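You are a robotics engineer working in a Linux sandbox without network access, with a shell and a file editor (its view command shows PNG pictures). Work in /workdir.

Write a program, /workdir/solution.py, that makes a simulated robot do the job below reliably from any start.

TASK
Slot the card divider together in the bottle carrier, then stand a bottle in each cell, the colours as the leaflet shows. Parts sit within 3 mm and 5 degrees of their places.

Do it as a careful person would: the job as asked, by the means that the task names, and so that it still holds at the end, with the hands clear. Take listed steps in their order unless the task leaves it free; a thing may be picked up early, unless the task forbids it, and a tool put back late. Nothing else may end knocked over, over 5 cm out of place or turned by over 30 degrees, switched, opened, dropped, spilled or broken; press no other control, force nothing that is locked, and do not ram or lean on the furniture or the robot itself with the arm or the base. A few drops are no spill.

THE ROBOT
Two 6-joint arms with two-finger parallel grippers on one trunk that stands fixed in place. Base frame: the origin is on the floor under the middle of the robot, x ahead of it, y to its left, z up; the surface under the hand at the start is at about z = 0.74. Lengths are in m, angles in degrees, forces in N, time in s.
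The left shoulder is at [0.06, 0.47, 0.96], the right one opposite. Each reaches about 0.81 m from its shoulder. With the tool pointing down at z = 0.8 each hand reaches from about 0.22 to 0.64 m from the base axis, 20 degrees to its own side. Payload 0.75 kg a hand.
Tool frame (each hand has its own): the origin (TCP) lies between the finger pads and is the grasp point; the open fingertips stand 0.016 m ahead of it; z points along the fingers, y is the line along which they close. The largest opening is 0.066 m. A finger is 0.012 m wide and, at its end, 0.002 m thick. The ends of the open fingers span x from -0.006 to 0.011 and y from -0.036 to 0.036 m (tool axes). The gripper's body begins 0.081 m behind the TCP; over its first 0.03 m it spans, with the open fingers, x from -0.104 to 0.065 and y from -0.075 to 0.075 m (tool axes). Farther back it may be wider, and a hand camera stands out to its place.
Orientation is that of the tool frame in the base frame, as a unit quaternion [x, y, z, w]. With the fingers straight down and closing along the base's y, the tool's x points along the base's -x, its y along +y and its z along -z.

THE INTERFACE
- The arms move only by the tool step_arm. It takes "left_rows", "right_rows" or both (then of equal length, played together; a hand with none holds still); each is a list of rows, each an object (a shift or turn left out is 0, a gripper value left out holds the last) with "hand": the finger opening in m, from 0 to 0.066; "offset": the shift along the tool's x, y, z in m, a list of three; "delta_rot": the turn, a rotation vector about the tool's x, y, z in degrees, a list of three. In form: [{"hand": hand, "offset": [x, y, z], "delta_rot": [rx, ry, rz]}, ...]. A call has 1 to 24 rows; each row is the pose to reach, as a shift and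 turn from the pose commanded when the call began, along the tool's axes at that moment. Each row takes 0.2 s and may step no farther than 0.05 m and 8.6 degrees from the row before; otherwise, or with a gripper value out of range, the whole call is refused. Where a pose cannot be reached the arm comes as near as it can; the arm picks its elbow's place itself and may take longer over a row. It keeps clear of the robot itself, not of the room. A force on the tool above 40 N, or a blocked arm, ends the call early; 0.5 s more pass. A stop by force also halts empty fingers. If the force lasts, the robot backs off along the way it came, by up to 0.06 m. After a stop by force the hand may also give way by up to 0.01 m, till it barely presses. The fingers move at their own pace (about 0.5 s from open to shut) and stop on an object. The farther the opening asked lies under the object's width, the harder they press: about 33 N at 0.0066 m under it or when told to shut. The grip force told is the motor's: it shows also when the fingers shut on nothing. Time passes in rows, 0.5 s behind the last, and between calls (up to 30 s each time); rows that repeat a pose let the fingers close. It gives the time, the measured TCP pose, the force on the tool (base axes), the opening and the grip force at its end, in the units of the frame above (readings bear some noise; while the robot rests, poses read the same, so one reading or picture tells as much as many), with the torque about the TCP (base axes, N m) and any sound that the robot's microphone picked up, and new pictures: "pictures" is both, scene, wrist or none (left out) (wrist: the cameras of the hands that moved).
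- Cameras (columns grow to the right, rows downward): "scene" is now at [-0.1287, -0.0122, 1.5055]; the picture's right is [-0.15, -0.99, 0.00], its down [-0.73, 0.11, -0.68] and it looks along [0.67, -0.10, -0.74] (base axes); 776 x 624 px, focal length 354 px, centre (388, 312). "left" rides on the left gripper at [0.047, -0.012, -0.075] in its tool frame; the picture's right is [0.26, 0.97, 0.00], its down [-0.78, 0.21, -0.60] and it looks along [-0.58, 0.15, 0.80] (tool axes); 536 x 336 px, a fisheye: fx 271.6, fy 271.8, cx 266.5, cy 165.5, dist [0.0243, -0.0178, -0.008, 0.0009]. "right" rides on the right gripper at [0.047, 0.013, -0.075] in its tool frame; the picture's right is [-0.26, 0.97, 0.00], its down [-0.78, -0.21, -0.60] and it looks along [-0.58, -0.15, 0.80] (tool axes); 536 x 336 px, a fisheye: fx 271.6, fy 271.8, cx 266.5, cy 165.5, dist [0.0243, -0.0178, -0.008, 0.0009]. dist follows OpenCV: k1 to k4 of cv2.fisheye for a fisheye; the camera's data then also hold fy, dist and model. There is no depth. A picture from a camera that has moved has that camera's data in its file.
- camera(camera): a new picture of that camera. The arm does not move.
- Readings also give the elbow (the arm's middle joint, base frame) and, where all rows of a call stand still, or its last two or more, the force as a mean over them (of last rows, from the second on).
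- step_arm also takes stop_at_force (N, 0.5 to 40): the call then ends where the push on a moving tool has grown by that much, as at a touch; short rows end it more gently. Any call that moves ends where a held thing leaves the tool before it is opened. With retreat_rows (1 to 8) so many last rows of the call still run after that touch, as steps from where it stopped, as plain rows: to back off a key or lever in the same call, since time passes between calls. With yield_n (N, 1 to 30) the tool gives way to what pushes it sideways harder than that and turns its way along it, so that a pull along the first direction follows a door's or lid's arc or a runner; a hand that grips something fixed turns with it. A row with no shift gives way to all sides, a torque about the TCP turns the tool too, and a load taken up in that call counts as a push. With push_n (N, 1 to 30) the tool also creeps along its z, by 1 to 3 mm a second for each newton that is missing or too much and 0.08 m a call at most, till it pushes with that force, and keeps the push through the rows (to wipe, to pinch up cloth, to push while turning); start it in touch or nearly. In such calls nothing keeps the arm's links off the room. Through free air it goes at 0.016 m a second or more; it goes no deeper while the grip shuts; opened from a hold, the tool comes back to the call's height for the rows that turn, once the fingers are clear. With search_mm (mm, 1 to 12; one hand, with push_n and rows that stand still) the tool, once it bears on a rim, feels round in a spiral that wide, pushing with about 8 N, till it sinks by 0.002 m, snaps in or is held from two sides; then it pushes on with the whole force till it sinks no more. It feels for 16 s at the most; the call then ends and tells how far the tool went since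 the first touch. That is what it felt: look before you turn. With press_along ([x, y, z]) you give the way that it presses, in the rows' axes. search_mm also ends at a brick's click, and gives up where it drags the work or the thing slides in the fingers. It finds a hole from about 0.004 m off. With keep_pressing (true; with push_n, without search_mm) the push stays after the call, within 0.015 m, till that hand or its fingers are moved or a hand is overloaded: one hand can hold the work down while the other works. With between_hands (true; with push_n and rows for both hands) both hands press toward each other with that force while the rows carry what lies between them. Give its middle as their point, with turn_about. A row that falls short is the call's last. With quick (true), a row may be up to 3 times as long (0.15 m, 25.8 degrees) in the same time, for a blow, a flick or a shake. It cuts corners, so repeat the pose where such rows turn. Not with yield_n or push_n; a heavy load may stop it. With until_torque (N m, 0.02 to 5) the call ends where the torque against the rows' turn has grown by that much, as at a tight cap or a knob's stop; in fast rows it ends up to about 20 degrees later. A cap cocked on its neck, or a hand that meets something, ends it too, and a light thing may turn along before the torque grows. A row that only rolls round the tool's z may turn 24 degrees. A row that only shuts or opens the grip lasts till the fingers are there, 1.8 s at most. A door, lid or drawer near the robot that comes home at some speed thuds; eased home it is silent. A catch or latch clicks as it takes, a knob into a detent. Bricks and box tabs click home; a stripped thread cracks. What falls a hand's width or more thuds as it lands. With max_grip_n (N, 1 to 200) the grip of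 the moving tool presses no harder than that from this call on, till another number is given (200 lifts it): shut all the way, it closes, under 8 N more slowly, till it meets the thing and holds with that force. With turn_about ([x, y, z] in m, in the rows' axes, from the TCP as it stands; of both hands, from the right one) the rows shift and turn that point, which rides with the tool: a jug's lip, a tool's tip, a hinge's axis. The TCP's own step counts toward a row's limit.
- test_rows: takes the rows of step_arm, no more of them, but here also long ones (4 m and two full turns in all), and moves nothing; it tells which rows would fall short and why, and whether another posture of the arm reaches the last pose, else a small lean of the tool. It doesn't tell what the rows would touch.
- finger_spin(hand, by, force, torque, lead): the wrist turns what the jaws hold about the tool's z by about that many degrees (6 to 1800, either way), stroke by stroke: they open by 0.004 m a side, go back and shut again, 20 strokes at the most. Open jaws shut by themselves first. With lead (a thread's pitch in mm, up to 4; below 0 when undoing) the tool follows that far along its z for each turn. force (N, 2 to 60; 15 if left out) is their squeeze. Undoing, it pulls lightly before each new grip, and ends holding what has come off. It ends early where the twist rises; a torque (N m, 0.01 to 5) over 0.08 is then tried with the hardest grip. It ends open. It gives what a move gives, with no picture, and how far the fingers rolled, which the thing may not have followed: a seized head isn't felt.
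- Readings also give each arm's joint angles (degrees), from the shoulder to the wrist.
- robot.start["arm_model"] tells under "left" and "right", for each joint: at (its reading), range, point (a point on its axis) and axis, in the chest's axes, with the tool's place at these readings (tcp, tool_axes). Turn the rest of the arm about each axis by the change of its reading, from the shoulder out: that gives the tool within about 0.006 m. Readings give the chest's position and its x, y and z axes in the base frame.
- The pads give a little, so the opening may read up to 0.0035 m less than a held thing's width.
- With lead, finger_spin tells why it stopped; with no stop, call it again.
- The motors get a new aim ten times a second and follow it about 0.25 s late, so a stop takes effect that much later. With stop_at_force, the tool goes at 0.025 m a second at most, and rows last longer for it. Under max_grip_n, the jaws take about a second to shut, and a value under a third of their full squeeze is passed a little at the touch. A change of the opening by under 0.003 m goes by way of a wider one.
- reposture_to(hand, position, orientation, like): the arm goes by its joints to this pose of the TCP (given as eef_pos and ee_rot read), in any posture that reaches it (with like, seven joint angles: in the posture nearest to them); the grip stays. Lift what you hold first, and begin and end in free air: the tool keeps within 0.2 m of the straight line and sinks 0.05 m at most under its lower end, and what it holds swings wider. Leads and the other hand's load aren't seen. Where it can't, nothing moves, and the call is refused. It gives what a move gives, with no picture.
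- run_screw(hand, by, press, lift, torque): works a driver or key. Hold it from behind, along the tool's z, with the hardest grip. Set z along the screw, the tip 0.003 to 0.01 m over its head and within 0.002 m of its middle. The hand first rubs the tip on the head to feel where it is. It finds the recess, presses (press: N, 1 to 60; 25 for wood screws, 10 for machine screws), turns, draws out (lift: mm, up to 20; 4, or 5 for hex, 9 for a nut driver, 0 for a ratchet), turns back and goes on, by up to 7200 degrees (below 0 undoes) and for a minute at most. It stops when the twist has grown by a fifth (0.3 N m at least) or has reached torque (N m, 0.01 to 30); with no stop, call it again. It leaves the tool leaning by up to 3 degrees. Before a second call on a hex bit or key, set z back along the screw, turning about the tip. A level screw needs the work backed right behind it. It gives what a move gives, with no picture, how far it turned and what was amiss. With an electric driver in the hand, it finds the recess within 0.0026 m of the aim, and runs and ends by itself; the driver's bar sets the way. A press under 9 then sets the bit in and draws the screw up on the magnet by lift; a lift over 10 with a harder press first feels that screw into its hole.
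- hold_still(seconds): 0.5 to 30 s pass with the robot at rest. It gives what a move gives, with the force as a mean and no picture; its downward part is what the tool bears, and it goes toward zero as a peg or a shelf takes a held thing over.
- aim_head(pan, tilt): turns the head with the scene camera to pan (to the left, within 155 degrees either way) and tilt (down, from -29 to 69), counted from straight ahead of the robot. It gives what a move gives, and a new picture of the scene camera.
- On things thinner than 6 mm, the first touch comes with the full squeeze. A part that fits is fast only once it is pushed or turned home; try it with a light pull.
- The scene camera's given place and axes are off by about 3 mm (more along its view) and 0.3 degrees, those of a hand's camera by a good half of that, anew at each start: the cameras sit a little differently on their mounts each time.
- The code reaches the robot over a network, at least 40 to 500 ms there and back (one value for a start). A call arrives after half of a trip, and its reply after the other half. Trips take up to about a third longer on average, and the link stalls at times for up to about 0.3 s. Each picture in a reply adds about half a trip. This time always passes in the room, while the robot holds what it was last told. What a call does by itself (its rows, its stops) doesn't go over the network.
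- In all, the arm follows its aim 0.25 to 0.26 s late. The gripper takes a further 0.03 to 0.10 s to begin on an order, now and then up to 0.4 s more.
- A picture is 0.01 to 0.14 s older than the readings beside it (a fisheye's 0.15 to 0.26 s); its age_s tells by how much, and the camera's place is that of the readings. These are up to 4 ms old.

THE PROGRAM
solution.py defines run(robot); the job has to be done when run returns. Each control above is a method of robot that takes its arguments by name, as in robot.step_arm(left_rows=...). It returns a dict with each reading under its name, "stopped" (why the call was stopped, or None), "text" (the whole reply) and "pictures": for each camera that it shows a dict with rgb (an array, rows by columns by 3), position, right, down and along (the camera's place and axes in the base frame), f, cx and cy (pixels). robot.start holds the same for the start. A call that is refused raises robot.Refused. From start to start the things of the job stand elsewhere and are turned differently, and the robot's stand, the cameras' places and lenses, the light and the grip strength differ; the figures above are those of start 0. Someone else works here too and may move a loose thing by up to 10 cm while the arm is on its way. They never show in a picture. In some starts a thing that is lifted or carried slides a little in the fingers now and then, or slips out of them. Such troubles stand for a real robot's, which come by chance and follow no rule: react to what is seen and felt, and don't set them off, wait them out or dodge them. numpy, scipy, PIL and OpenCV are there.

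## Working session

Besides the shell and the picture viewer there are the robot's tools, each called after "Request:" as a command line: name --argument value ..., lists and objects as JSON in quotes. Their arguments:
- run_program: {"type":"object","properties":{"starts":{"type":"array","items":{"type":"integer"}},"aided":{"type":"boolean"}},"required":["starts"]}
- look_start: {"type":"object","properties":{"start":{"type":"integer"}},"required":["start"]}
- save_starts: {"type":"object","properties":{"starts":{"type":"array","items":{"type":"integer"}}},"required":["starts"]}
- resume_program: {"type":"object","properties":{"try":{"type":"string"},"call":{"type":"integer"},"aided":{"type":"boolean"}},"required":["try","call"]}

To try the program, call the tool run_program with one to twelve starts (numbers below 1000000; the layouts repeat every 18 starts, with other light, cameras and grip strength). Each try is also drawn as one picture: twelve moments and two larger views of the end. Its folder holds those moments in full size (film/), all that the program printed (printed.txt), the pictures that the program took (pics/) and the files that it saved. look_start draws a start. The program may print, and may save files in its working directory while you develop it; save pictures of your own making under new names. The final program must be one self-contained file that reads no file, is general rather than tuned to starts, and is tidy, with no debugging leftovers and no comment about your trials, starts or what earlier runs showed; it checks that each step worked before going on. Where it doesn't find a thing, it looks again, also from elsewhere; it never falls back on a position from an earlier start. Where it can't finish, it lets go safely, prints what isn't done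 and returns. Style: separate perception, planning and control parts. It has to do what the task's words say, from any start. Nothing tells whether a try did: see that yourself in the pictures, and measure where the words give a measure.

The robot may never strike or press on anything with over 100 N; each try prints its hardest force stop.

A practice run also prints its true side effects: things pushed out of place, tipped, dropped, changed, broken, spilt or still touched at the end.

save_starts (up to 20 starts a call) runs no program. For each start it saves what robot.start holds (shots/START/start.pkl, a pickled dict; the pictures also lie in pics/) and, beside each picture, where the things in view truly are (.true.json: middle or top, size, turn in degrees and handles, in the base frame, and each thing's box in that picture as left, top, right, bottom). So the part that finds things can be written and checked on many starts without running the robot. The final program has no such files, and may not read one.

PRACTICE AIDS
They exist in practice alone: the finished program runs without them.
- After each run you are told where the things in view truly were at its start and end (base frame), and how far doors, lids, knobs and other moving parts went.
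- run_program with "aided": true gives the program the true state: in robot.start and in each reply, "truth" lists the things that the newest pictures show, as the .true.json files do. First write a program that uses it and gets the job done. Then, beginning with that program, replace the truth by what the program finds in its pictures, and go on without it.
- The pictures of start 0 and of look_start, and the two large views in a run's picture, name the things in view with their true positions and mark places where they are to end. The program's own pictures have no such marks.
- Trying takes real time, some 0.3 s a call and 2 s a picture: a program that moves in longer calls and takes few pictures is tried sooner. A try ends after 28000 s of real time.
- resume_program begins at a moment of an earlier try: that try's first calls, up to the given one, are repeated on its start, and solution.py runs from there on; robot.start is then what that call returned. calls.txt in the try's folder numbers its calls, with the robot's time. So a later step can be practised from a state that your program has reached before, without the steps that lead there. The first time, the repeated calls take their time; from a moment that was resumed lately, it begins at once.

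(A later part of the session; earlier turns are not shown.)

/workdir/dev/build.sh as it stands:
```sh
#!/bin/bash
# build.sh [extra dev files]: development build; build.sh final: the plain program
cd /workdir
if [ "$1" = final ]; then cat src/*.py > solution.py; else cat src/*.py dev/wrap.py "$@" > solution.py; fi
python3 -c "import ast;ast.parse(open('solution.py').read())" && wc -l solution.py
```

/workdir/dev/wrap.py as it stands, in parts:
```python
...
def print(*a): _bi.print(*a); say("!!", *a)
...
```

Request:
run_program --starts '[100,101,102,103,104,105,106,107,108,109]'

```text
start 100: the program ran to its end; ended at 953 s after 563 calls; force stops 0; side effects: none; picture: runs/017_start100/film.png
truly, at the start (base frame, m): long divider strip middle [0.64, 0.23, 0.781], turned -90.0 degrees; short divider strip middle [0.5, 0.15, 0.781], turned 0.0 degrees; short divider strip middle [0.5, 0.22, 0.781], turned 0.0 degrees; short divider strip middle [0.5, 0.29, 0.781], turned 0.0 degrees; miniature bottle middle [0.549, -0.342, 0.809], turned -122.0 degrees; miniature bottle middle [0.638, -0.557, 0.809], turned 147.0 degrees; miniature bottle middle [0.397, -0.512, 0.809], turned -106.0 degrees; miniature bottle middle [0.642, -0.232, 0.809], turned 165.0 degrees; miniature bottle middle [0.686, -0.109, 0.809], turned 98.0 degrees; miniature bottle middle [0.508, -0.427, 0.809], turned 166.0 degrees; miniature bottle middle [0.382, -0.351, 0.809], turned -114.0 degrees; miniature bottle middle [0.426, -0.208, 0.809], turned 79.0 degrees; bottle carrier middle [0.515, -0.05, 0.769], turned -90.0 degrees
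truly, at the end (base frame, m): long divider strip middle [0.517, -0.05, 0.787], turned -89.0 degrees; short divider strip middle [0.517, -0.051, 0.787], turned 0.0 degrees; short divider strip middle [0.517, -0.1, 0.787], turned -179.0 degrees; short divider strip middle [0.516, -0.001, 0.787], turned 1.0 degrees; miniature bottle middle [0.49, 0.025, 0.815], turned -71.0 degrees; miniature bottle middle [0.541, -0.125, 0.815], turned -162.0 degrees; miniature bottle middle [0.542, -0.074, 0.815], turned -95.0 degrees; miniature bottle middle [0.491, -0.027, 0.815], turned -176.0 degrees; miniature bottle middle [0.54, -0.026, 0.815], turned 129.0 degrees; miniature bottle middle [0.491, -0.075, 0.815], turned 166.0 degrees; miniature bottle middle [0.494, -0.127, 0.815], turned -63.0 degrees; miniature bottle middle [0.542, 0.024, 0.815], turned 131.0 degrees
Done: the divider and all bottles are in place.

start 101: the program ran to its end; ended at 1109 s after 619 calls; force stops 0; side effects: none; picture: runs/017_start101/film.png
truly, at the start (base frame, m): long divider strip middle [0.59, 0.23, 0.781], turned -90.0 degrees; short divider strip middle [0.45, 0.15, 0.781], turned 0.0 degrees; short divider strip middle [0.45, 0.22, 0.781], turned 0.0 degrees; short divider strip middle [0.45, 0.29, 0.781], turned 0.0 degrees; miniature bottle middle [0.625, -0.108, 0.809], turned 23.0 degrees; miniature bottle middle [0.538, -0.373, 0.809], turned 23.0 degrees; miniature bottle middle [0.292, -0.325, 0.809], turned 51.0 degrees; miniature bottle middle [0.402, -0.296, 0.809], turned -82.0 degrees; miniature bottle middle [0.628, -0.335, 0.809], turned -32.0 degrees; miniature bottle middle [0.476, -0.507, 0.809], turned 175.0 degrees; miniature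 bottle middle [0.294, -0.13, 0.809], turned -30.0 degrees; miniature bottle middle [0.28, -0.023, 0.809], turned -99.0 degrees; bottle carrier middle [0.465, -0.05, 0.769], turned -90.0 degrees
truly, at the end (base frame, m): long divider strip middle [0.468, -0.051, 0.787], turned -90.0 degrees; short divider strip middle [0.467, -0.051, 0.787], turned 0.0 degrees; short divider strip middle [0.468, -0.101, 0.787], turned -180.0 degrees; short divider strip middle [0.467, -0.001, 0.787], turned 180.0 degrees; miniature bottle middle [0.44, 0.025, 0.815], turned 63.0 degrees; miniature bottle middle [0.491, -0.126, 0.815], turned 13.0 degrees; miniature bottle middle [0.493, -0.076, 0.815], turned 40.0 degrees; miniature bottle middle [0.443, -0.028, 0.815], turned -43.0 degrees; miniature bottle middle [0.491, -0.026, 0.815], turned 18.0 degrees; miniature bottle middle [0.444, -0.076, 0.815], turned -165.0 degrees; miniature bottle middle [0.443, -0.128, 0.815], turned -56.0 degrees; miniature bottle middle [0.493, 0.025, 0.815], turned -112.0 degrees
Trouble: not seen where expected: blue bottle.
Trouble: not seen where expected: blue bottle.
Done: the divider and all bottles are in place.

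start 102: the program ran to its end; ended at 959 s after 540 calls; force stops 0; side effects: none; picture: runs/017_start102/film.png
truly, at the start (base frame, m): long divider strip middle [0.59, 0.18, 0.781], turned -90.0 degrees; short divider strip middle [0.45, 0.1, 0.781], turned 0.0 degrees; short divider strip middle [0.45, 0.17, 0.781], turned 0.0 degrees; short divider strip middle [0.45, 0.24, 0.781], turned 0.0 degrees; miniature bottle middle [0.318, -0.138, 0.809], turned 109.0 degrees; miniature bottle middle [0.469, -0.487, 0.809], turned 38.0 degrees; miniature bottle middle [0.332, -0.494, 0.809], turned -61.0 degrees; miniature bottle middle [0.421, -0.262, 0.809], turned 146.0 degrees; miniature bottle middle [0.453, -0.374, 0.809], turned -11.0 degrees; miniature bottle middle [0.596, -0.232, 0.809], turned -65.0 degrees; miniature bottle middle [0.601, -0.402, 0.809], turned -141.0 degrees; miniature bottle middle [0.607, -0.038, 0.809], turned -108.0 degrees; bottle carrier middle [0.465, -0.1, 0.769], turned -90.0 degrees
truly, at the end (base frame, m): long divider strip middle [0.467, -0.101, 0.787], turned -90.0 degrees; short divider strip middle [0.467, -0.102, 0.787], turned -180.0 degrees; short divider strip middle [0.467, -0.151, 0.787], turned -180.0 degrees; short divider strip middle [0.467, -0.051, 0.787], turned 0.0 degrees; miniature bottle middle [0.441, -0.025, 0.815], turned 80.0 degrees; miniature bottle middle [0.492, -0.176, 0.815], turned 69.0 degrees; miniature bottle middle [0.492, -0.125, 0.815], turned -30.0 degrees; miniature bottle middle [0.443, -0.076, 0.815], turned 176.0 degrees; miniature bottle middle [0.442, -0.127, 0.815], turned 40.0 degrees; miniature bottle middle [0.491, -0.075, 0.815], turned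 -44.0 degrees; miniature bottle middle [0.442, -0.176, 0.815], turned -120.0 degrees; miniature bottle middle [0.492, -0.025, 0.815], turned -78.0 degrees
Done: the divider and all bottles are in place.

start 103: the program ran to its end; ended at 1050 s after 570 calls; force stops 0; side effects: none; picture: runs/017_start103/film.png
truly, at the start (base frame, m): long divider strip middle [0.64, 0.38, 0.781], turned -90.0 degrees; short divider strip middle [0.5, 0.3, 0.781], turned 0.0 degrees; short divider strip middle [0.5, 0.37, 0.781], turned 0.0 degrees; short divider strip middle [0.5, 0.44, 0.781], turned 0.0 degrees; miniature bottle middle [0.415, 0.101, 0.809], turned 143.0 degrees; miniature bottle middle [0.753, -0.214, 0.809], turned 56.0 degrees; miniature bottle middle [0.467, -0.29, 0.809], turned 3.0 degrees; miniature bottle middle [0.613, -0.043, 0.809], turned 114.0 degrees; miniature bottle middle [0.534, -0.143, 0.809], turned 64.0 degrees; miniature bottle middle [0.464, -0.377, 0.809], turned 108.0 degrees; miniature bottle middle [0.7, -0.385, 0.809], turned 142.0 degrees; miniature bottle middle [0.292, -0.185, 0.809], turned 18.0 degrees; bottle carrier middle [0.515, 0.1, 0.769], turned -90.0 degrees; buffer ring middle [0.465, -1.046, 0.744], turned -90.0 degrees
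truly, at the end (base frame, m): long divider strip middle [0.518, 0.099, 0.787], turned -90.0 degrees; short divider strip middle [0.517, 0.099, 0.787], turned 0.0 degrees; short divider strip middle [0.518, 0.049, 0.787], turned 0.0 degrees; short divider strip middle [0.517, 0.148, 0.787], turned -180.0 degrees; miniature bottle middle [0.492, 0.172, 0.815], turned 167.0 degrees; miniature bottle middle [0.542, 0.024, 0.815], turned 97.0 degrees; miniature bottle middle [0.543, 0.074, 0.815], turned 83.0 degrees; miniature bottle middle [0.492, 0.124, 0.815], turned 115.0 degrees; miniature bottle middle [0.543, 0.125, 0.815], turned 85.0 degrees; miniature bottle middle [0.493, 0.072, 0.815], turned -156.0 degrees; miniature bottle middle [0.493, 0.024, 0.815], turned -167.0 degrees; miniature bottle middle [0.541, 0.173, 0.815], turned 26.0 degrees
Trouble: the left arm stopped: stopped in row 9 (left hand): the held thing left the tool; the commanded pose is now the measured one.
Done: the divider and all bottles are in place.

start 104: the program ran to its end; ended at 1031 s after 530 calls; force stops 0; side effects: none; picture: runs/017_start104/film.png
truly, at the start (base frame, m): long divider strip middle [0.59, 0.38, 0.781], turned -90.0 degrees; short divider strip middle [0.45, 0.3, 0.781], turned 0.0 degrees; short divider strip middle [0.45, 0.37, 0.781], turned 0.0 degrees; short divider strip middle [0.45, 0.44, 0.781], turned 0.0 degrees; miniature bottle middle [0.337, -0.144, 0.809], turned -52.0 degrees; miniature bottle middle [0.451, -0.34, 0.809], turned 89.0 degrees; miniature bottle middle [0.306, 0.089, 0.809], turned 36.0 degrees; miniature bottle middle [0.519, -0.109, 0.809], turned -94.0 degrees; miniature bottle middle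 [0.597, 0.024, 0.809], turned -89.0 degrees; miniature bottle middle [0.246, -0.223, 0.809], turned 91.0 degrees; miniature bottle middle [0.684, -0.221, 0.809], turned 92.0 degrees; miniature bottle middle [0.583, -0.219, 0.809], turned -16.0 degrees; bottle carrier middle [0.465, 0.1, 0.769], turned -90.0 degrees; leaflet middle [0.756, 0.202, 0.873], turned -92.0 degrees
truly, at the end (base frame, m): long divider strip middle [0.467, 0.099, 0.787], turned -90.0 degrees; short divider strip middle [0.466, 0.098, 0.787], turned 1.0 degrees; short divider strip middle [0.467, 0.048, 0.787], turned 0.0 degrees; short divider strip middle [0.466, 0.148, 0.787], turned -179.0 degrees; miniature bottle middle [0.44, 0.171, 0.815], turned -52.0 degrees; miniature bottle middle [0.491, 0.022, 0.815], turned 81.0 degrees; miniature bottle middle [0.442, 0.123, 0.815], turned 36.0 degrees; miniature bottle middle [0.493, 0.073, 0.815], turned -114.0 degrees; miniature bottle middle [0.49, 0.124, 0.815], turned -120.0 degrees; miniature bottle middle [0.441, 0.073, 0.815], turned 151.0 degrees; miniature bottle middle [0.44, 0.024, 0.815], turned 122.0 degrees; miniature bottle middle [0.491, 0.172, 0.815], turned 114.0 degrees
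Done: the divider and all bottles are in place.

start 105: the program ran to its end; ended at 1066 s after 558 calls; force stops 0; side effects: none; picture: runs/017_start105/film.png
truly, at the start (base frame, m): long divider strip middle [0.69, 0.28, 0.781], turned -90.0 degrees; short divider strip middle [0.55, 0.2, 0.781], turned 0.0 degrees; short divider strip middle [0.55, 0.27, 0.781], turned 0.0 degrees; short divider strip middle [0.55, 0.34, 0.781], turned 0.0 degrees; miniature bottle middle [0.624, -0.464, 0.809], turned 99.0 degrees; miniature bottle middle [0.635, -0.232, 0.809], turned -171.0 degrees; miniature bottle middle [0.354, -0.246, 0.809], turned -6.0 degrees; miniature bottle middle [0.363, -0.348, 0.809], turned 115.0 degrees; miniature bottle middle [0.699, -0.051, 0.809], turned -17.0 degrees; miniature bottle middle [0.534, -0.223, 0.809], turned 54.0 degrees; miniature bottle middle [0.362, -0.114, 0.809], turned 116.0 degrees; miniature bottle middle [0.735, 0.127, 0.809], turned 161.0 degrees; bottle carrier middle [0.565, 0.0, 0.769], turned -90.0 degrees
truly, at the end (base frame, m): long divider strip middle [0.567, 0.001, 0.787], turned -90.0 degrees; short divider strip middle [0.566, 0.0, 0.787], turned 0.0 degrees; short divider strip middle [0.566, -0.05, 0.787], turned 180.0 degrees; short divider strip middle [0.567, 0.05, 0.787], turned 0.0 degrees; miniature bottle middle [0.592, -0.076, 0.815], turned 109.0 degrees; miniature bottle middle [0.54, 0.074, 0.815], turned -72.0 degrees; miniature bottle middle [0.542, 0.026, 0.815], turned 52.0 degrees; miniature bottle middle [0.592, -0.024, 0.815], turned 83.0 degrees; miniature bottle middle [0.591, 0.026, 0.815], turned 3.0 degrees; miniature bottle middle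 [0.541, -0.025, 0.815], turned 44.0 degrees; miniature bottle middle [0.592, 0.075, 0.815], turned 147.0 degrees; miniature bottle middle [0.54, -0.073, 0.815], turned 42.0 degrees
Done: the divider and all bottles are in place.

start 106: the program ran to its end; ended at 1098 s after 604 calls; force stops 0; side effects: none; picture: runs/017_start106/film.png
truly, at the start (base frame, m): long divider strip middle [0.59, 0.28, 0.781], turned -90.0 degrees; short divider strip middle [0.45, 0.2, 0.781], turned 0.0 degrees; short divider strip middle [0.45, 0.27, 0.781], turned 0.0 degrees; short divider strip middle [0.45, 0.34, 0.781], turned 0.0 degrees; miniature bottle middle [0.577, 0.08, 0.809], turned 77.0 degrees; miniature bottle middle [0.545, -0.503, 0.809], turned -25.0 degrees; miniature bottle middle [0.452, -0.551, 0.809], turned -74.0 degrees; miniature bottle middle [0.642, -0.195, 0.809], turned 69.0 degrees; miniature bottle middle [0.56, -0.253, 0.809], turned -34.0 degrees; miniature bottle middle [0.383, -0.254, 0.809], turned 126.0 degrees; miniature bottle middle [0.237, -0.274, 0.809], turned -14.0 degrees; miniature bottle middle [0.624, -0.065, 0.809], turned 20.0 degrees; bottle carrier middle [0.465, 0.0, 0.769], turned -90.0 degrees
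truly, at the end (base frame, m): long divider strip middle [0.466, -0.001, 0.787], turned -91.0 degrees; short divider strip middle [0.466, -0.002, 0.787], turned 0.0 degrees; short divider strip middle [0.466, -0.051, 0.787], turned -1.0 degrees; short divider strip middle [0.467, 0.048, 0.787], turned 179.0 degrees; miniature bottle middle [0.443, 0.073, 0.815], turned 56.0 degrees; miniature bottle middle [0.491, -0.077, 0.815], turned 4.0 degrees; miniature bottle middle [0.49, -0.026, 0.815], turned -46.0 degrees; miniature bottle middle [0.442, 0.024, 0.815], turned 98.0 degrees; miniature bottle middle [0.493, 0.022, 0.815], turned 24.0 degrees; miniature bottle middle [0.442, -0.028, 0.815], turned 175.0 degrees; miniature bottle middle [0.44, -0.076, 0.815], turned -45.0 degrees; miniature bottle middle [0.493, 0.072, 0.815], turned 40.0 degrees
Trouble: the short strip is blocked on its way into the right slot.
Done: the divider and all bottles are in place.

start 107: the program ran to its end; ended at 992 s after 535 calls; force stops 0; side effects: none; picture: runs/017_start107/film.png
truly, at the start (base frame, m): long divider strip middle [0.64, 0.28, 0.781], turned -90.0 degrees; short divider strip middle [0.5, 0.2, 0.781], turned 0.0 degrees; short divider strip middle [0.5, 0.27, 0.781], turned 0.0 degrees; short divider strip middle [0.5, 0.34, 0.781], turned 0.0 degrees; miniature bottle middle [0.649, -0.026, 0.809], turned -48.0 degrees; miniature bottle middle [0.624, -0.476, 0.809], turned -143.0 degrees; miniature bottle middle [0.357, -0.009, 0.809], turned 47.0 degrees; miniature bottle middle [0.496, -0.294, 0.809], turned 13.0 degrees; miniature bottle middle [0.598, -0.314, 0.809], turned 173.0 degrees; miniature bottle middle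 [0.546, -0.199, 0.809], turned 113.0 degrees; miniature bottle middle [0.341, -0.31, 0.809], turned 108.0 degrees; miniature bottle middle [0.647, 0.052, 0.809], turned -17.0 degrees; bottle carrier middle [0.515, 0.0, 0.769], turned -90.0 degrees
truly, at the end (base frame, m): long divider strip middle [0.517, -0.001, 0.787], turned -90.0 degrees; short divider strip middle [0.517, -0.001, 0.787], turned 0.0 degrees; short divider strip middle [0.517, -0.051, 0.787], turned 0.0 degrees; short divider strip middle [0.517, 0.049, 0.787], turned -180.0 degrees; miniature bottle middle [0.49, 0.073, 0.815], turned 42.0 degrees; miniature bottle middle [0.542, -0.076, 0.815], turned -123.0 degrees; miniature bottle middle [0.492, 0.023, 0.815], turned 48.0 degrees; miniature bottle middle [0.544, -0.026, 0.815], turned -6.0 degrees; miniature bottle middle [0.492, -0.025, 0.815], turned -175.0 degrees; miniature bottle middle [0.542, 0.024, 0.815], turned 83.0 degrees; miniature bottle middle [0.492, -0.076, 0.815], turned 156.0 degrees; miniature bottle middle [0.543, 0.074, 0.815], turned -47.0 degrees
Done: the divider and all bottles are in place.

start 108: the program ran to its end; ended at 845 s after 518 calls; force stops 0; side effects: none; picture: runs/017_start108/film.png
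truly, at the start (base frame, m): long divider strip middle [0.59, 0.28, 0.781], turned -90.0 degrees; short divider strip middle [0.45, 0.2, 0.781], turned 0.0 degrees; short divider strip middle [0.45, 0.27, 0.781], turned 0.0 degrees; short divider strip middle [0.45, 0.34, 0.781], turned 0.0 degrees; miniature bottle middle [0.623, -0.017, 0.809], turned 0.0 degrees; miniature bottle middle [0.443, -0.308, 0.809], turned -84.0 degrees; miniature bottle middle [0.475, -0.397, 0.809], turned -82.0 degrees; miniature bottle middle [0.536, -0.238, 0.809], turned -70.0 degrees; miniature bottle middle [0.635, -0.168, 0.809], turned 117.0 degrees; miniature bottle middle [0.262, -0.214, 0.809], turned 23.0 degrees; miniature bottle middle [0.356, -0.423, 0.809], turned -129.0 degrees; miniature bottle middle [0.292, -0.337, 0.809], turned 124.0 degrees; bottle carrier middle [0.465, 0.0, 0.769], turned -90.0 degrees
truly, at the end (base frame, m): long divider strip middle [0.467, -0.002, 0.787], turned -90.0 degrees; short divider strip middle [0.467, -0.002, 0.787], turned 0.0 degrees; short divider strip middle [0.467, -0.052, 0.787], turned 0.0 degrees; short divider strip middle [0.467, 0.048, 0.787], turned 0.0 degrees; miniature bottle middle [0.44, 0.074, 0.815], turned -21.0 degrees; miniature bottle middle [0.49, -0.077, 0.815], turned -85.0 degrees; miniature bottle middle [0.491, -0.027, 0.815], turned -82.0 degrees; miniature bottle middle [0.441, 0.024, 0.815], turned -19.0 degrees; miniature bottle middle [0.491, 0.023, 0.815], turned 137.0 degrees; miniature bottle middle [0.441, -0.026, 0.815], turned 63.0 degrees; miniature bottle middle [0.443, -0.076, 0.815], turned -59.0 degrees; miniature bottle middle [0.493, 0.073, 0.815], turned 154.0 degrees
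Done: the divider and all bottles are in place.

start 109: the program ran to its end; ended at 1158 s after 597 calls; force stops 0; side effects: none; picture: runs/017_start109/film.png
truly, at the start (base frame, m): long divider strip middle [0.59, 0.28, 0.781], turned -90.0 degrees; short divider strip middle [0.45, 0.2, 0.781], turned 0.0 degrees; short divider strip middle [0.45, 0.27, 0.781], turned 0.0 degrees; short divider strip middle [0.45, 0.34, 0.781], turned 0.0 degrees; miniature bottle middle [0.588, -0.142, 0.809], turned -107.0 degrees; miniature bottle middle [0.33, -0.125, 0.809], turned -29.0 degrees; miniature bottle middle [0.419, -0.222, 0.809], turned 77.0 degrees; miniature bottle middle [0.596, -0.074, 0.809], turned -4.0 degrees; miniature bottle middle [0.384, -0.506, 0.809], turned -108.0 degrees; miniature bottle middle [0.4, -0.383, 0.809], turned 31.0 degrees; miniature bottle middle [0.54, -0.284, 0.809], turned 173.0 degrees; miniature bottle middle [0.498, -0.191, 0.809], turned 0.0 degrees; bottle carrier middle [0.465, 0.0, 0.769], turned -90.0 degrees
truly, at the end (base frame, m): long divider strip middle [0.462, 0.001, 0.787], turned -92.0 degrees; short divider strip middle [0.462, 0.001, 0.787], turned -2.0 degrees; short divider strip middle [0.461, -0.049, 0.787], turned -2.0 degrees; short divider strip middle [0.464, 0.051, 0.787], turned 178.0 degrees; miniature bottle middle [0.484, -0.075, 0.815], turned -88.0 degrees; miniature bottle middle [0.439, 0.077, 0.815], turned -21.0 degrees; miniature bottle middle [0.486, -0.024, 0.815], turned 58.0 degrees; miniature bottle middle [0.439, 0.027, 0.815], turned -6.0 degrees; miniature bottle middle [0.437, -0.022, 0.815], turned -20.0 degrees; miniature bottle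 middle [0.488, 0.025, 0.815], turned 108.0 degrees; miniature bottle middle [0.437, -0.074, 0.815], turned -138.0 degrees; miniature bottle middle [0.491, 0.075, 0.815], turned 49.0 degrees
Trouble: the short strip is blocked on its way into the right slot.
Done: the divider and all bottles are in place.
```

```bash
cd /workdir; ls runs/017_start109 runs/017_start109/film; cat dev/score.py; grep -c . runs/017_start109/calls.txt; tail -3 runs/017_start109/calls.txt
```

```text
runs/017_start109:
calls.txt
film
film.png
pics
printed.txt
solution.py

runs/017_start109/film:
00_0s.png
01_38s.png
02_75s.png
03_112s.png
04_190s.png
05_267s.png
06_412s.png
07_569s.png
08_745s.png
09_872s.png
10_1025s.png
11_1158s.png
"""score.py RUN...: final true misfits relative to the carrier (aided dev runs)"""
import sys,pickle,numpy as np,re
np.set_printoptions(precision=1,suppress=True,linewidth=200)
for run in sys.argv[1:]:
    st,log=pickle.load(open(run+'/log.pkl','rb'));tr=[o['truth'] for _,_,o in log if isinstance(o,dict) and o.get('truth') and o.get('pictures')]
    cars=[t for T in tr for t in T if t['name']=='bottle carrier'];c=cars[-1];a=np.radians(c['yaw']);R=np.array([[np.cos(a),np.sin(a)],[-np.sin(a),np.cos(a)]]);cells={}
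    for T in tr[-12:]:
        for t in T:
            p=R@(np.array(t['centre'][:2])-c['centre'][:2])*1000
            if t['name']=='miniature bottle' and abs(p[0])<100 and abs(p[1])<50:
                k=np.floor(p/50);cells[tuple(k)]=np.linalg.norm(p-(k+.5)*50)
    x=open(run+'/trace.txt').read()
    print(run[5:],'carrier moved',(np.array(c['centre'])-cars[0]['centre'])[:2]*1000,round(c['yaw']-cars[0]['yaw'],1),'misfit',np.array([cells[k] for k in sorted(cells)]),'seats',x.count('SEAT'),'retries',re.findall(r'RETRIES (.*)',x))
597
595 1146.7 s reposture_to
596 1152.0 s step_arm
597 1157.7 s step_arm
```

View /workdir/runs/017_start109/film.png

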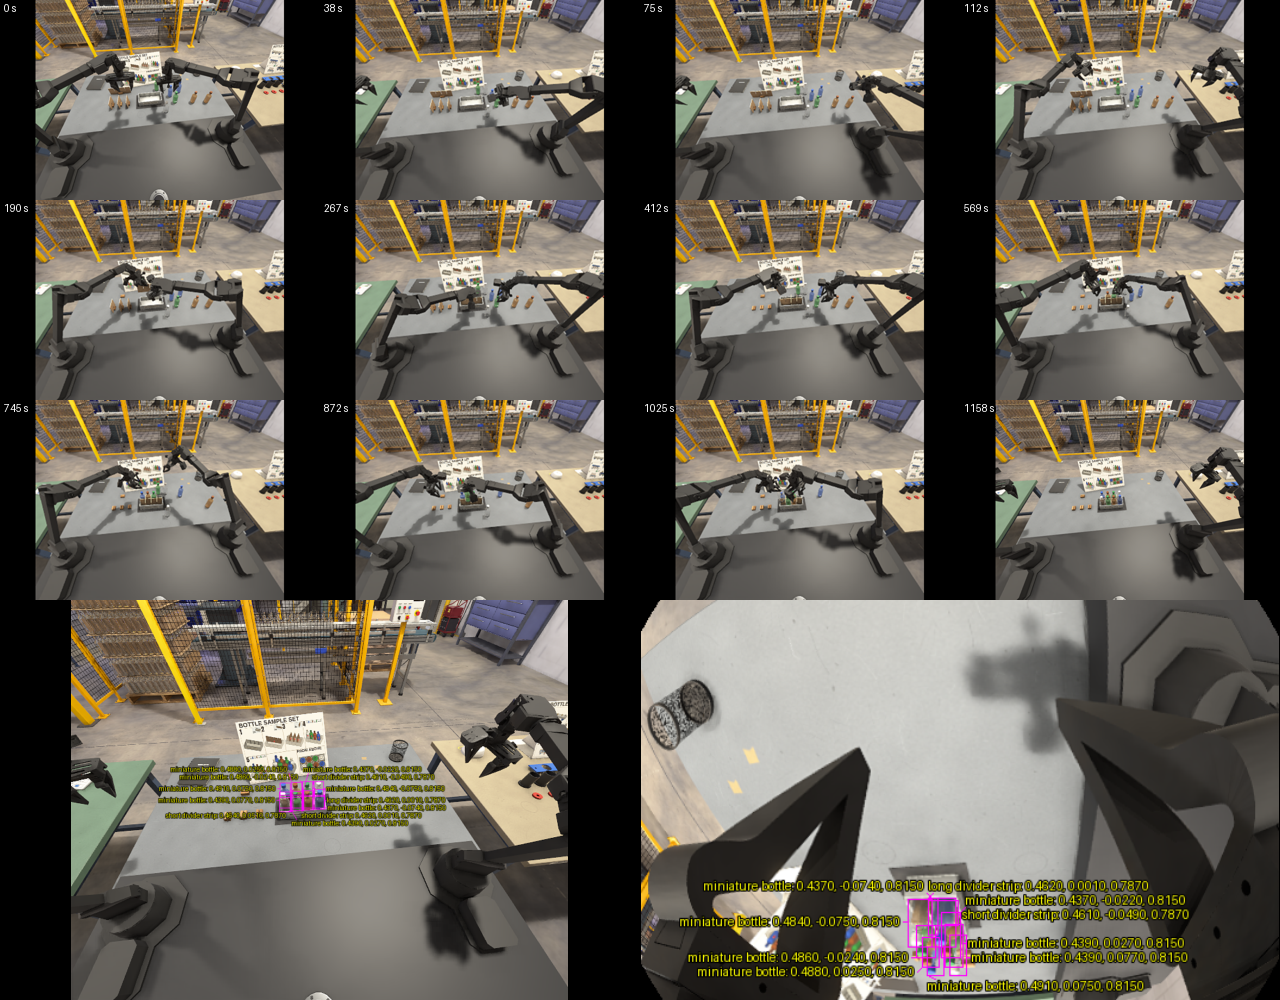

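```bash
cd /workdir/dev && cat > ends.py <<'EOF'
"""ends.py FILE: lines 'start: x y of long, 3 shorts, 8 bottles (mm)'; misfits against the frame that the strips give"""
import sys,numpy as np
from scipy.optimize import least_squares
np.set_printoptions(precision=1,suppress=True,linewidth=200)
for l in open(sys.argv[1]):
    n,r=l.split(':');v=np.array(r.split(),float);yaw=v[0];P=v[1:].reshape(-1,2)
    def local(c):
        a=np.radians(c[2]);return (P-c[:2])@np.array([[np.cos(a),-np.sin(a)],[np.sin(a),np.cos(a)]])
    def res(c):
        p=local(c)[:4];return np.r_[(p-np.round(p/50)*50).ravel(),(c[2]-yaw)*1.5]
    c=least_squares(res,[*P[0],0]).x;p=local(c)
    s=np.linalg.norm(p[:4]-np.round(p[:4]/50)*50,axis=1);k=np.floor(p[4:]/50);b=np.linalg.norm(p[4:]-(k+.5)*50,axis=1)
    print(n,'frame',c,'strips max %.1f'%s.max(),'cells',len({tuple(x) for x in k}),'bottles',b,'max %.1f'%b.max())
EOF
cat > /tmp/e17.txt <<'EOF'
100: 0.75 517 -50 517 -51 517 -100 516 -1 490 25 541 -125 542 -74 491 -27 540 -26 491 -75 494 -127 542 24
101: 0 468 -51 467 -51 468 -101 467 -1 440 25 491 -126 493 -76 443 -28 491 -26 444 -76 443 -128 493 25
102: 0 467 -101 467 -102 467 -151 467 -51 441 -25 492 -176 492 -125 443 -76 442 -127 491 -75 442 -176 492 -25
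103: 0 518 99 517 99 518 49 517 148 492 172 542 24 543 74 492 124 543 125 493 72 493 24 541 173
104: 0.5 467 99 466 98 467 48 466 148 440 171 491 22 442 123 493 73 490 124 441 73 440 24 491 172
105: 0 567 1 566 0 566 -50 567 50 592 -76 540 74 542 26 592 -24 591 26 541 -25 592 75 540 -73
106: -0.75 466 -1 466 -2 466 -51 467 48 443 73 491 -77 490 -26 442 24 493 22 442 -28 440 -76 493 72
107: 0 517 -1 517 -1 517 -51 517 49 490 73 542 -76 492 23 544 -26 492 -25 542 24 492 -76 543 74
108: 0 467 -2 467 -2 467 -52 467 48 440 74 490 -77 491 -27 441 24 491 23 441 -26 443 -76 493 73
109: -2 462 1 462 1 461 -49 464 51 484 -75 439 77 486 -24 439 27 437 -22 488 25 437 -74 491 75
EOF
python ends.py /tmp/e17.txt
cat > endpics.py <<'EOF'
import sys,glob,cv2,numpy as np
ims=[]
for r in sorted(glob.glob(f'/workdir/runs/{sys.argv[1]}_*')):
    im=cv2.imread(sorted(glob.glob(r+'/film/*.png'))[-1]);h,w=im.shape[:2]
    c=cv2.resize(im[int(.25*h):int(.59*h),int(.22*w):int(.62*w)],(500,340),interpolation=cv2.INTER_CUBIC);cv2.putText(c,r[-3:],(5,20),0,.7,(0,0,255),2);ims.append(c)
while len(ims)%3:ims.append(ims[0]*0)
cv2.imwrite('/workdir/dev/ends.png',np.vstack([np.hstack(ims[i:i+3]) for i in range(0,len(ims),3)]))
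EOF
python endpics.py 017
```

```text
100 frame [516.8 -50.5   0.7] strips max 0.6 cells 8 bottles [1.2 1.7 1.2 1.3 1.7 1.3 1.8 1.4] max 1.8
101 frame [467.5 -51.    0.2] strips max 0.5 cells 8 bottles [2.5 1.8 0.4 2.  1.4 1.4 1.9 1.2] max 2.5
102 frame [ 467.  -101.2    0. ] strips max 0.8 cells 8 bottles [1.6 0.2 1.2 1.  0.8 1.6 0.2 1.2] max 1.6
103 frame [517.5  98.8   0.2] strips max 0.8 cells 8 bottles [1.7 0.8 0.4 0.5 1.3 1.7 0.4 1.5] max 1.7
104 frame [466.5  98.2   0.5] strips max 0.9 cells 8 bottles [2.2 1.9 0.7 1.4 1.4 0.7 2.4 1.5] max 2.4
105 frame [566.5   0.2  -0.2] strips max 0.9 cells 8 bottles [1.4 2.3 0.8 1.  1.  0.5 0.2 2. ] max 2.3
106 frame [466.2  -1.5  -0.7] strips max 0.6 cells 8 bottles [1.2 0.7 1.2 0.5 1.9 2.1 0.4 1.5] max 2.1
107 frame [517.  -1.   0.] strips max 0.0 cells 8 bottles [2.2 0.  1.  2.  1.  0.  0.  1. ] max 2.2
108 frame [467.  -2.   0.] strips max 0.0 cells 8 bottles [2.2 2.  1.  1.4 1.  1.4 1.4 1. ] max 2.2
109 frame [462.2   1.   -1.9] strips max 0.4 cells 8 bottles [0.8 0.8 0.9 0.9 1.3 0.2 2.4 1.3] max 2.4
```

View /workdir/dev/ends.png

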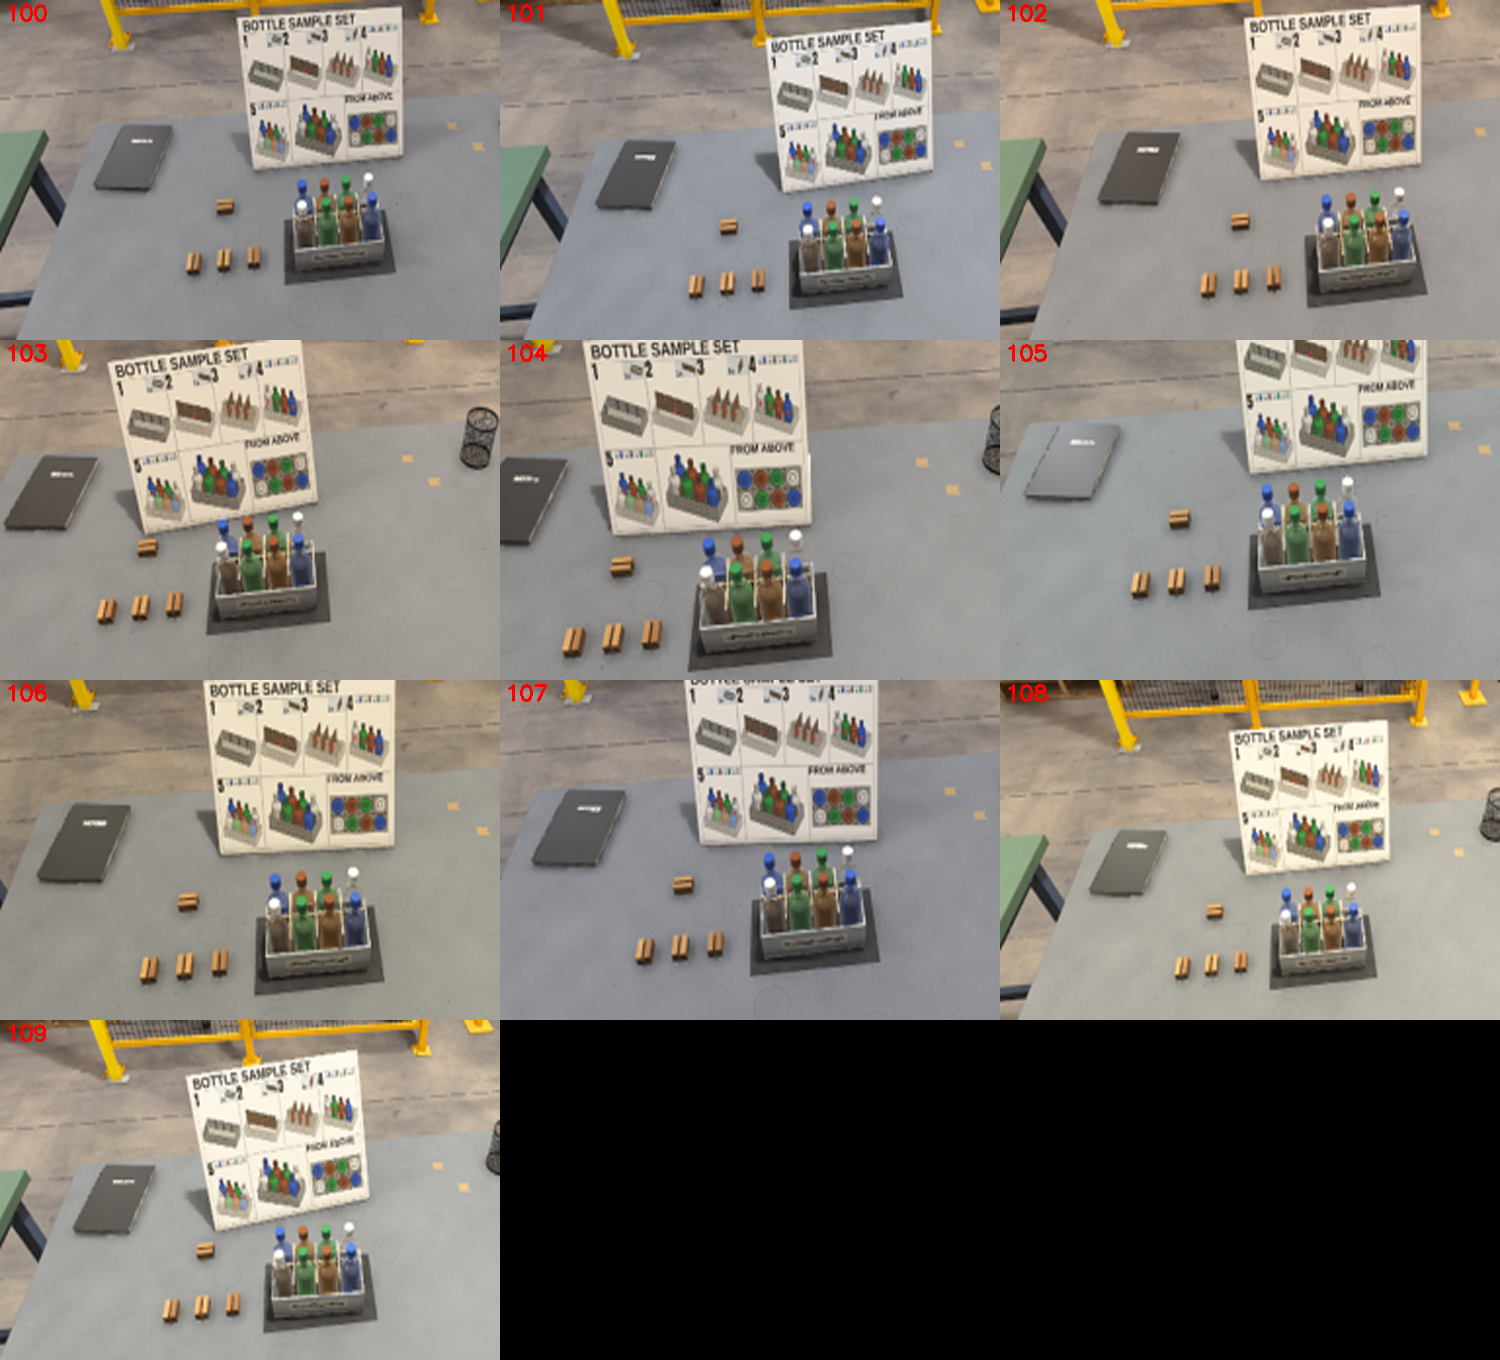

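```bash
cd /workdir && cp solution.py /tmp/final_017.py && dev/build.sh
```

```text
2283 solution.py
```

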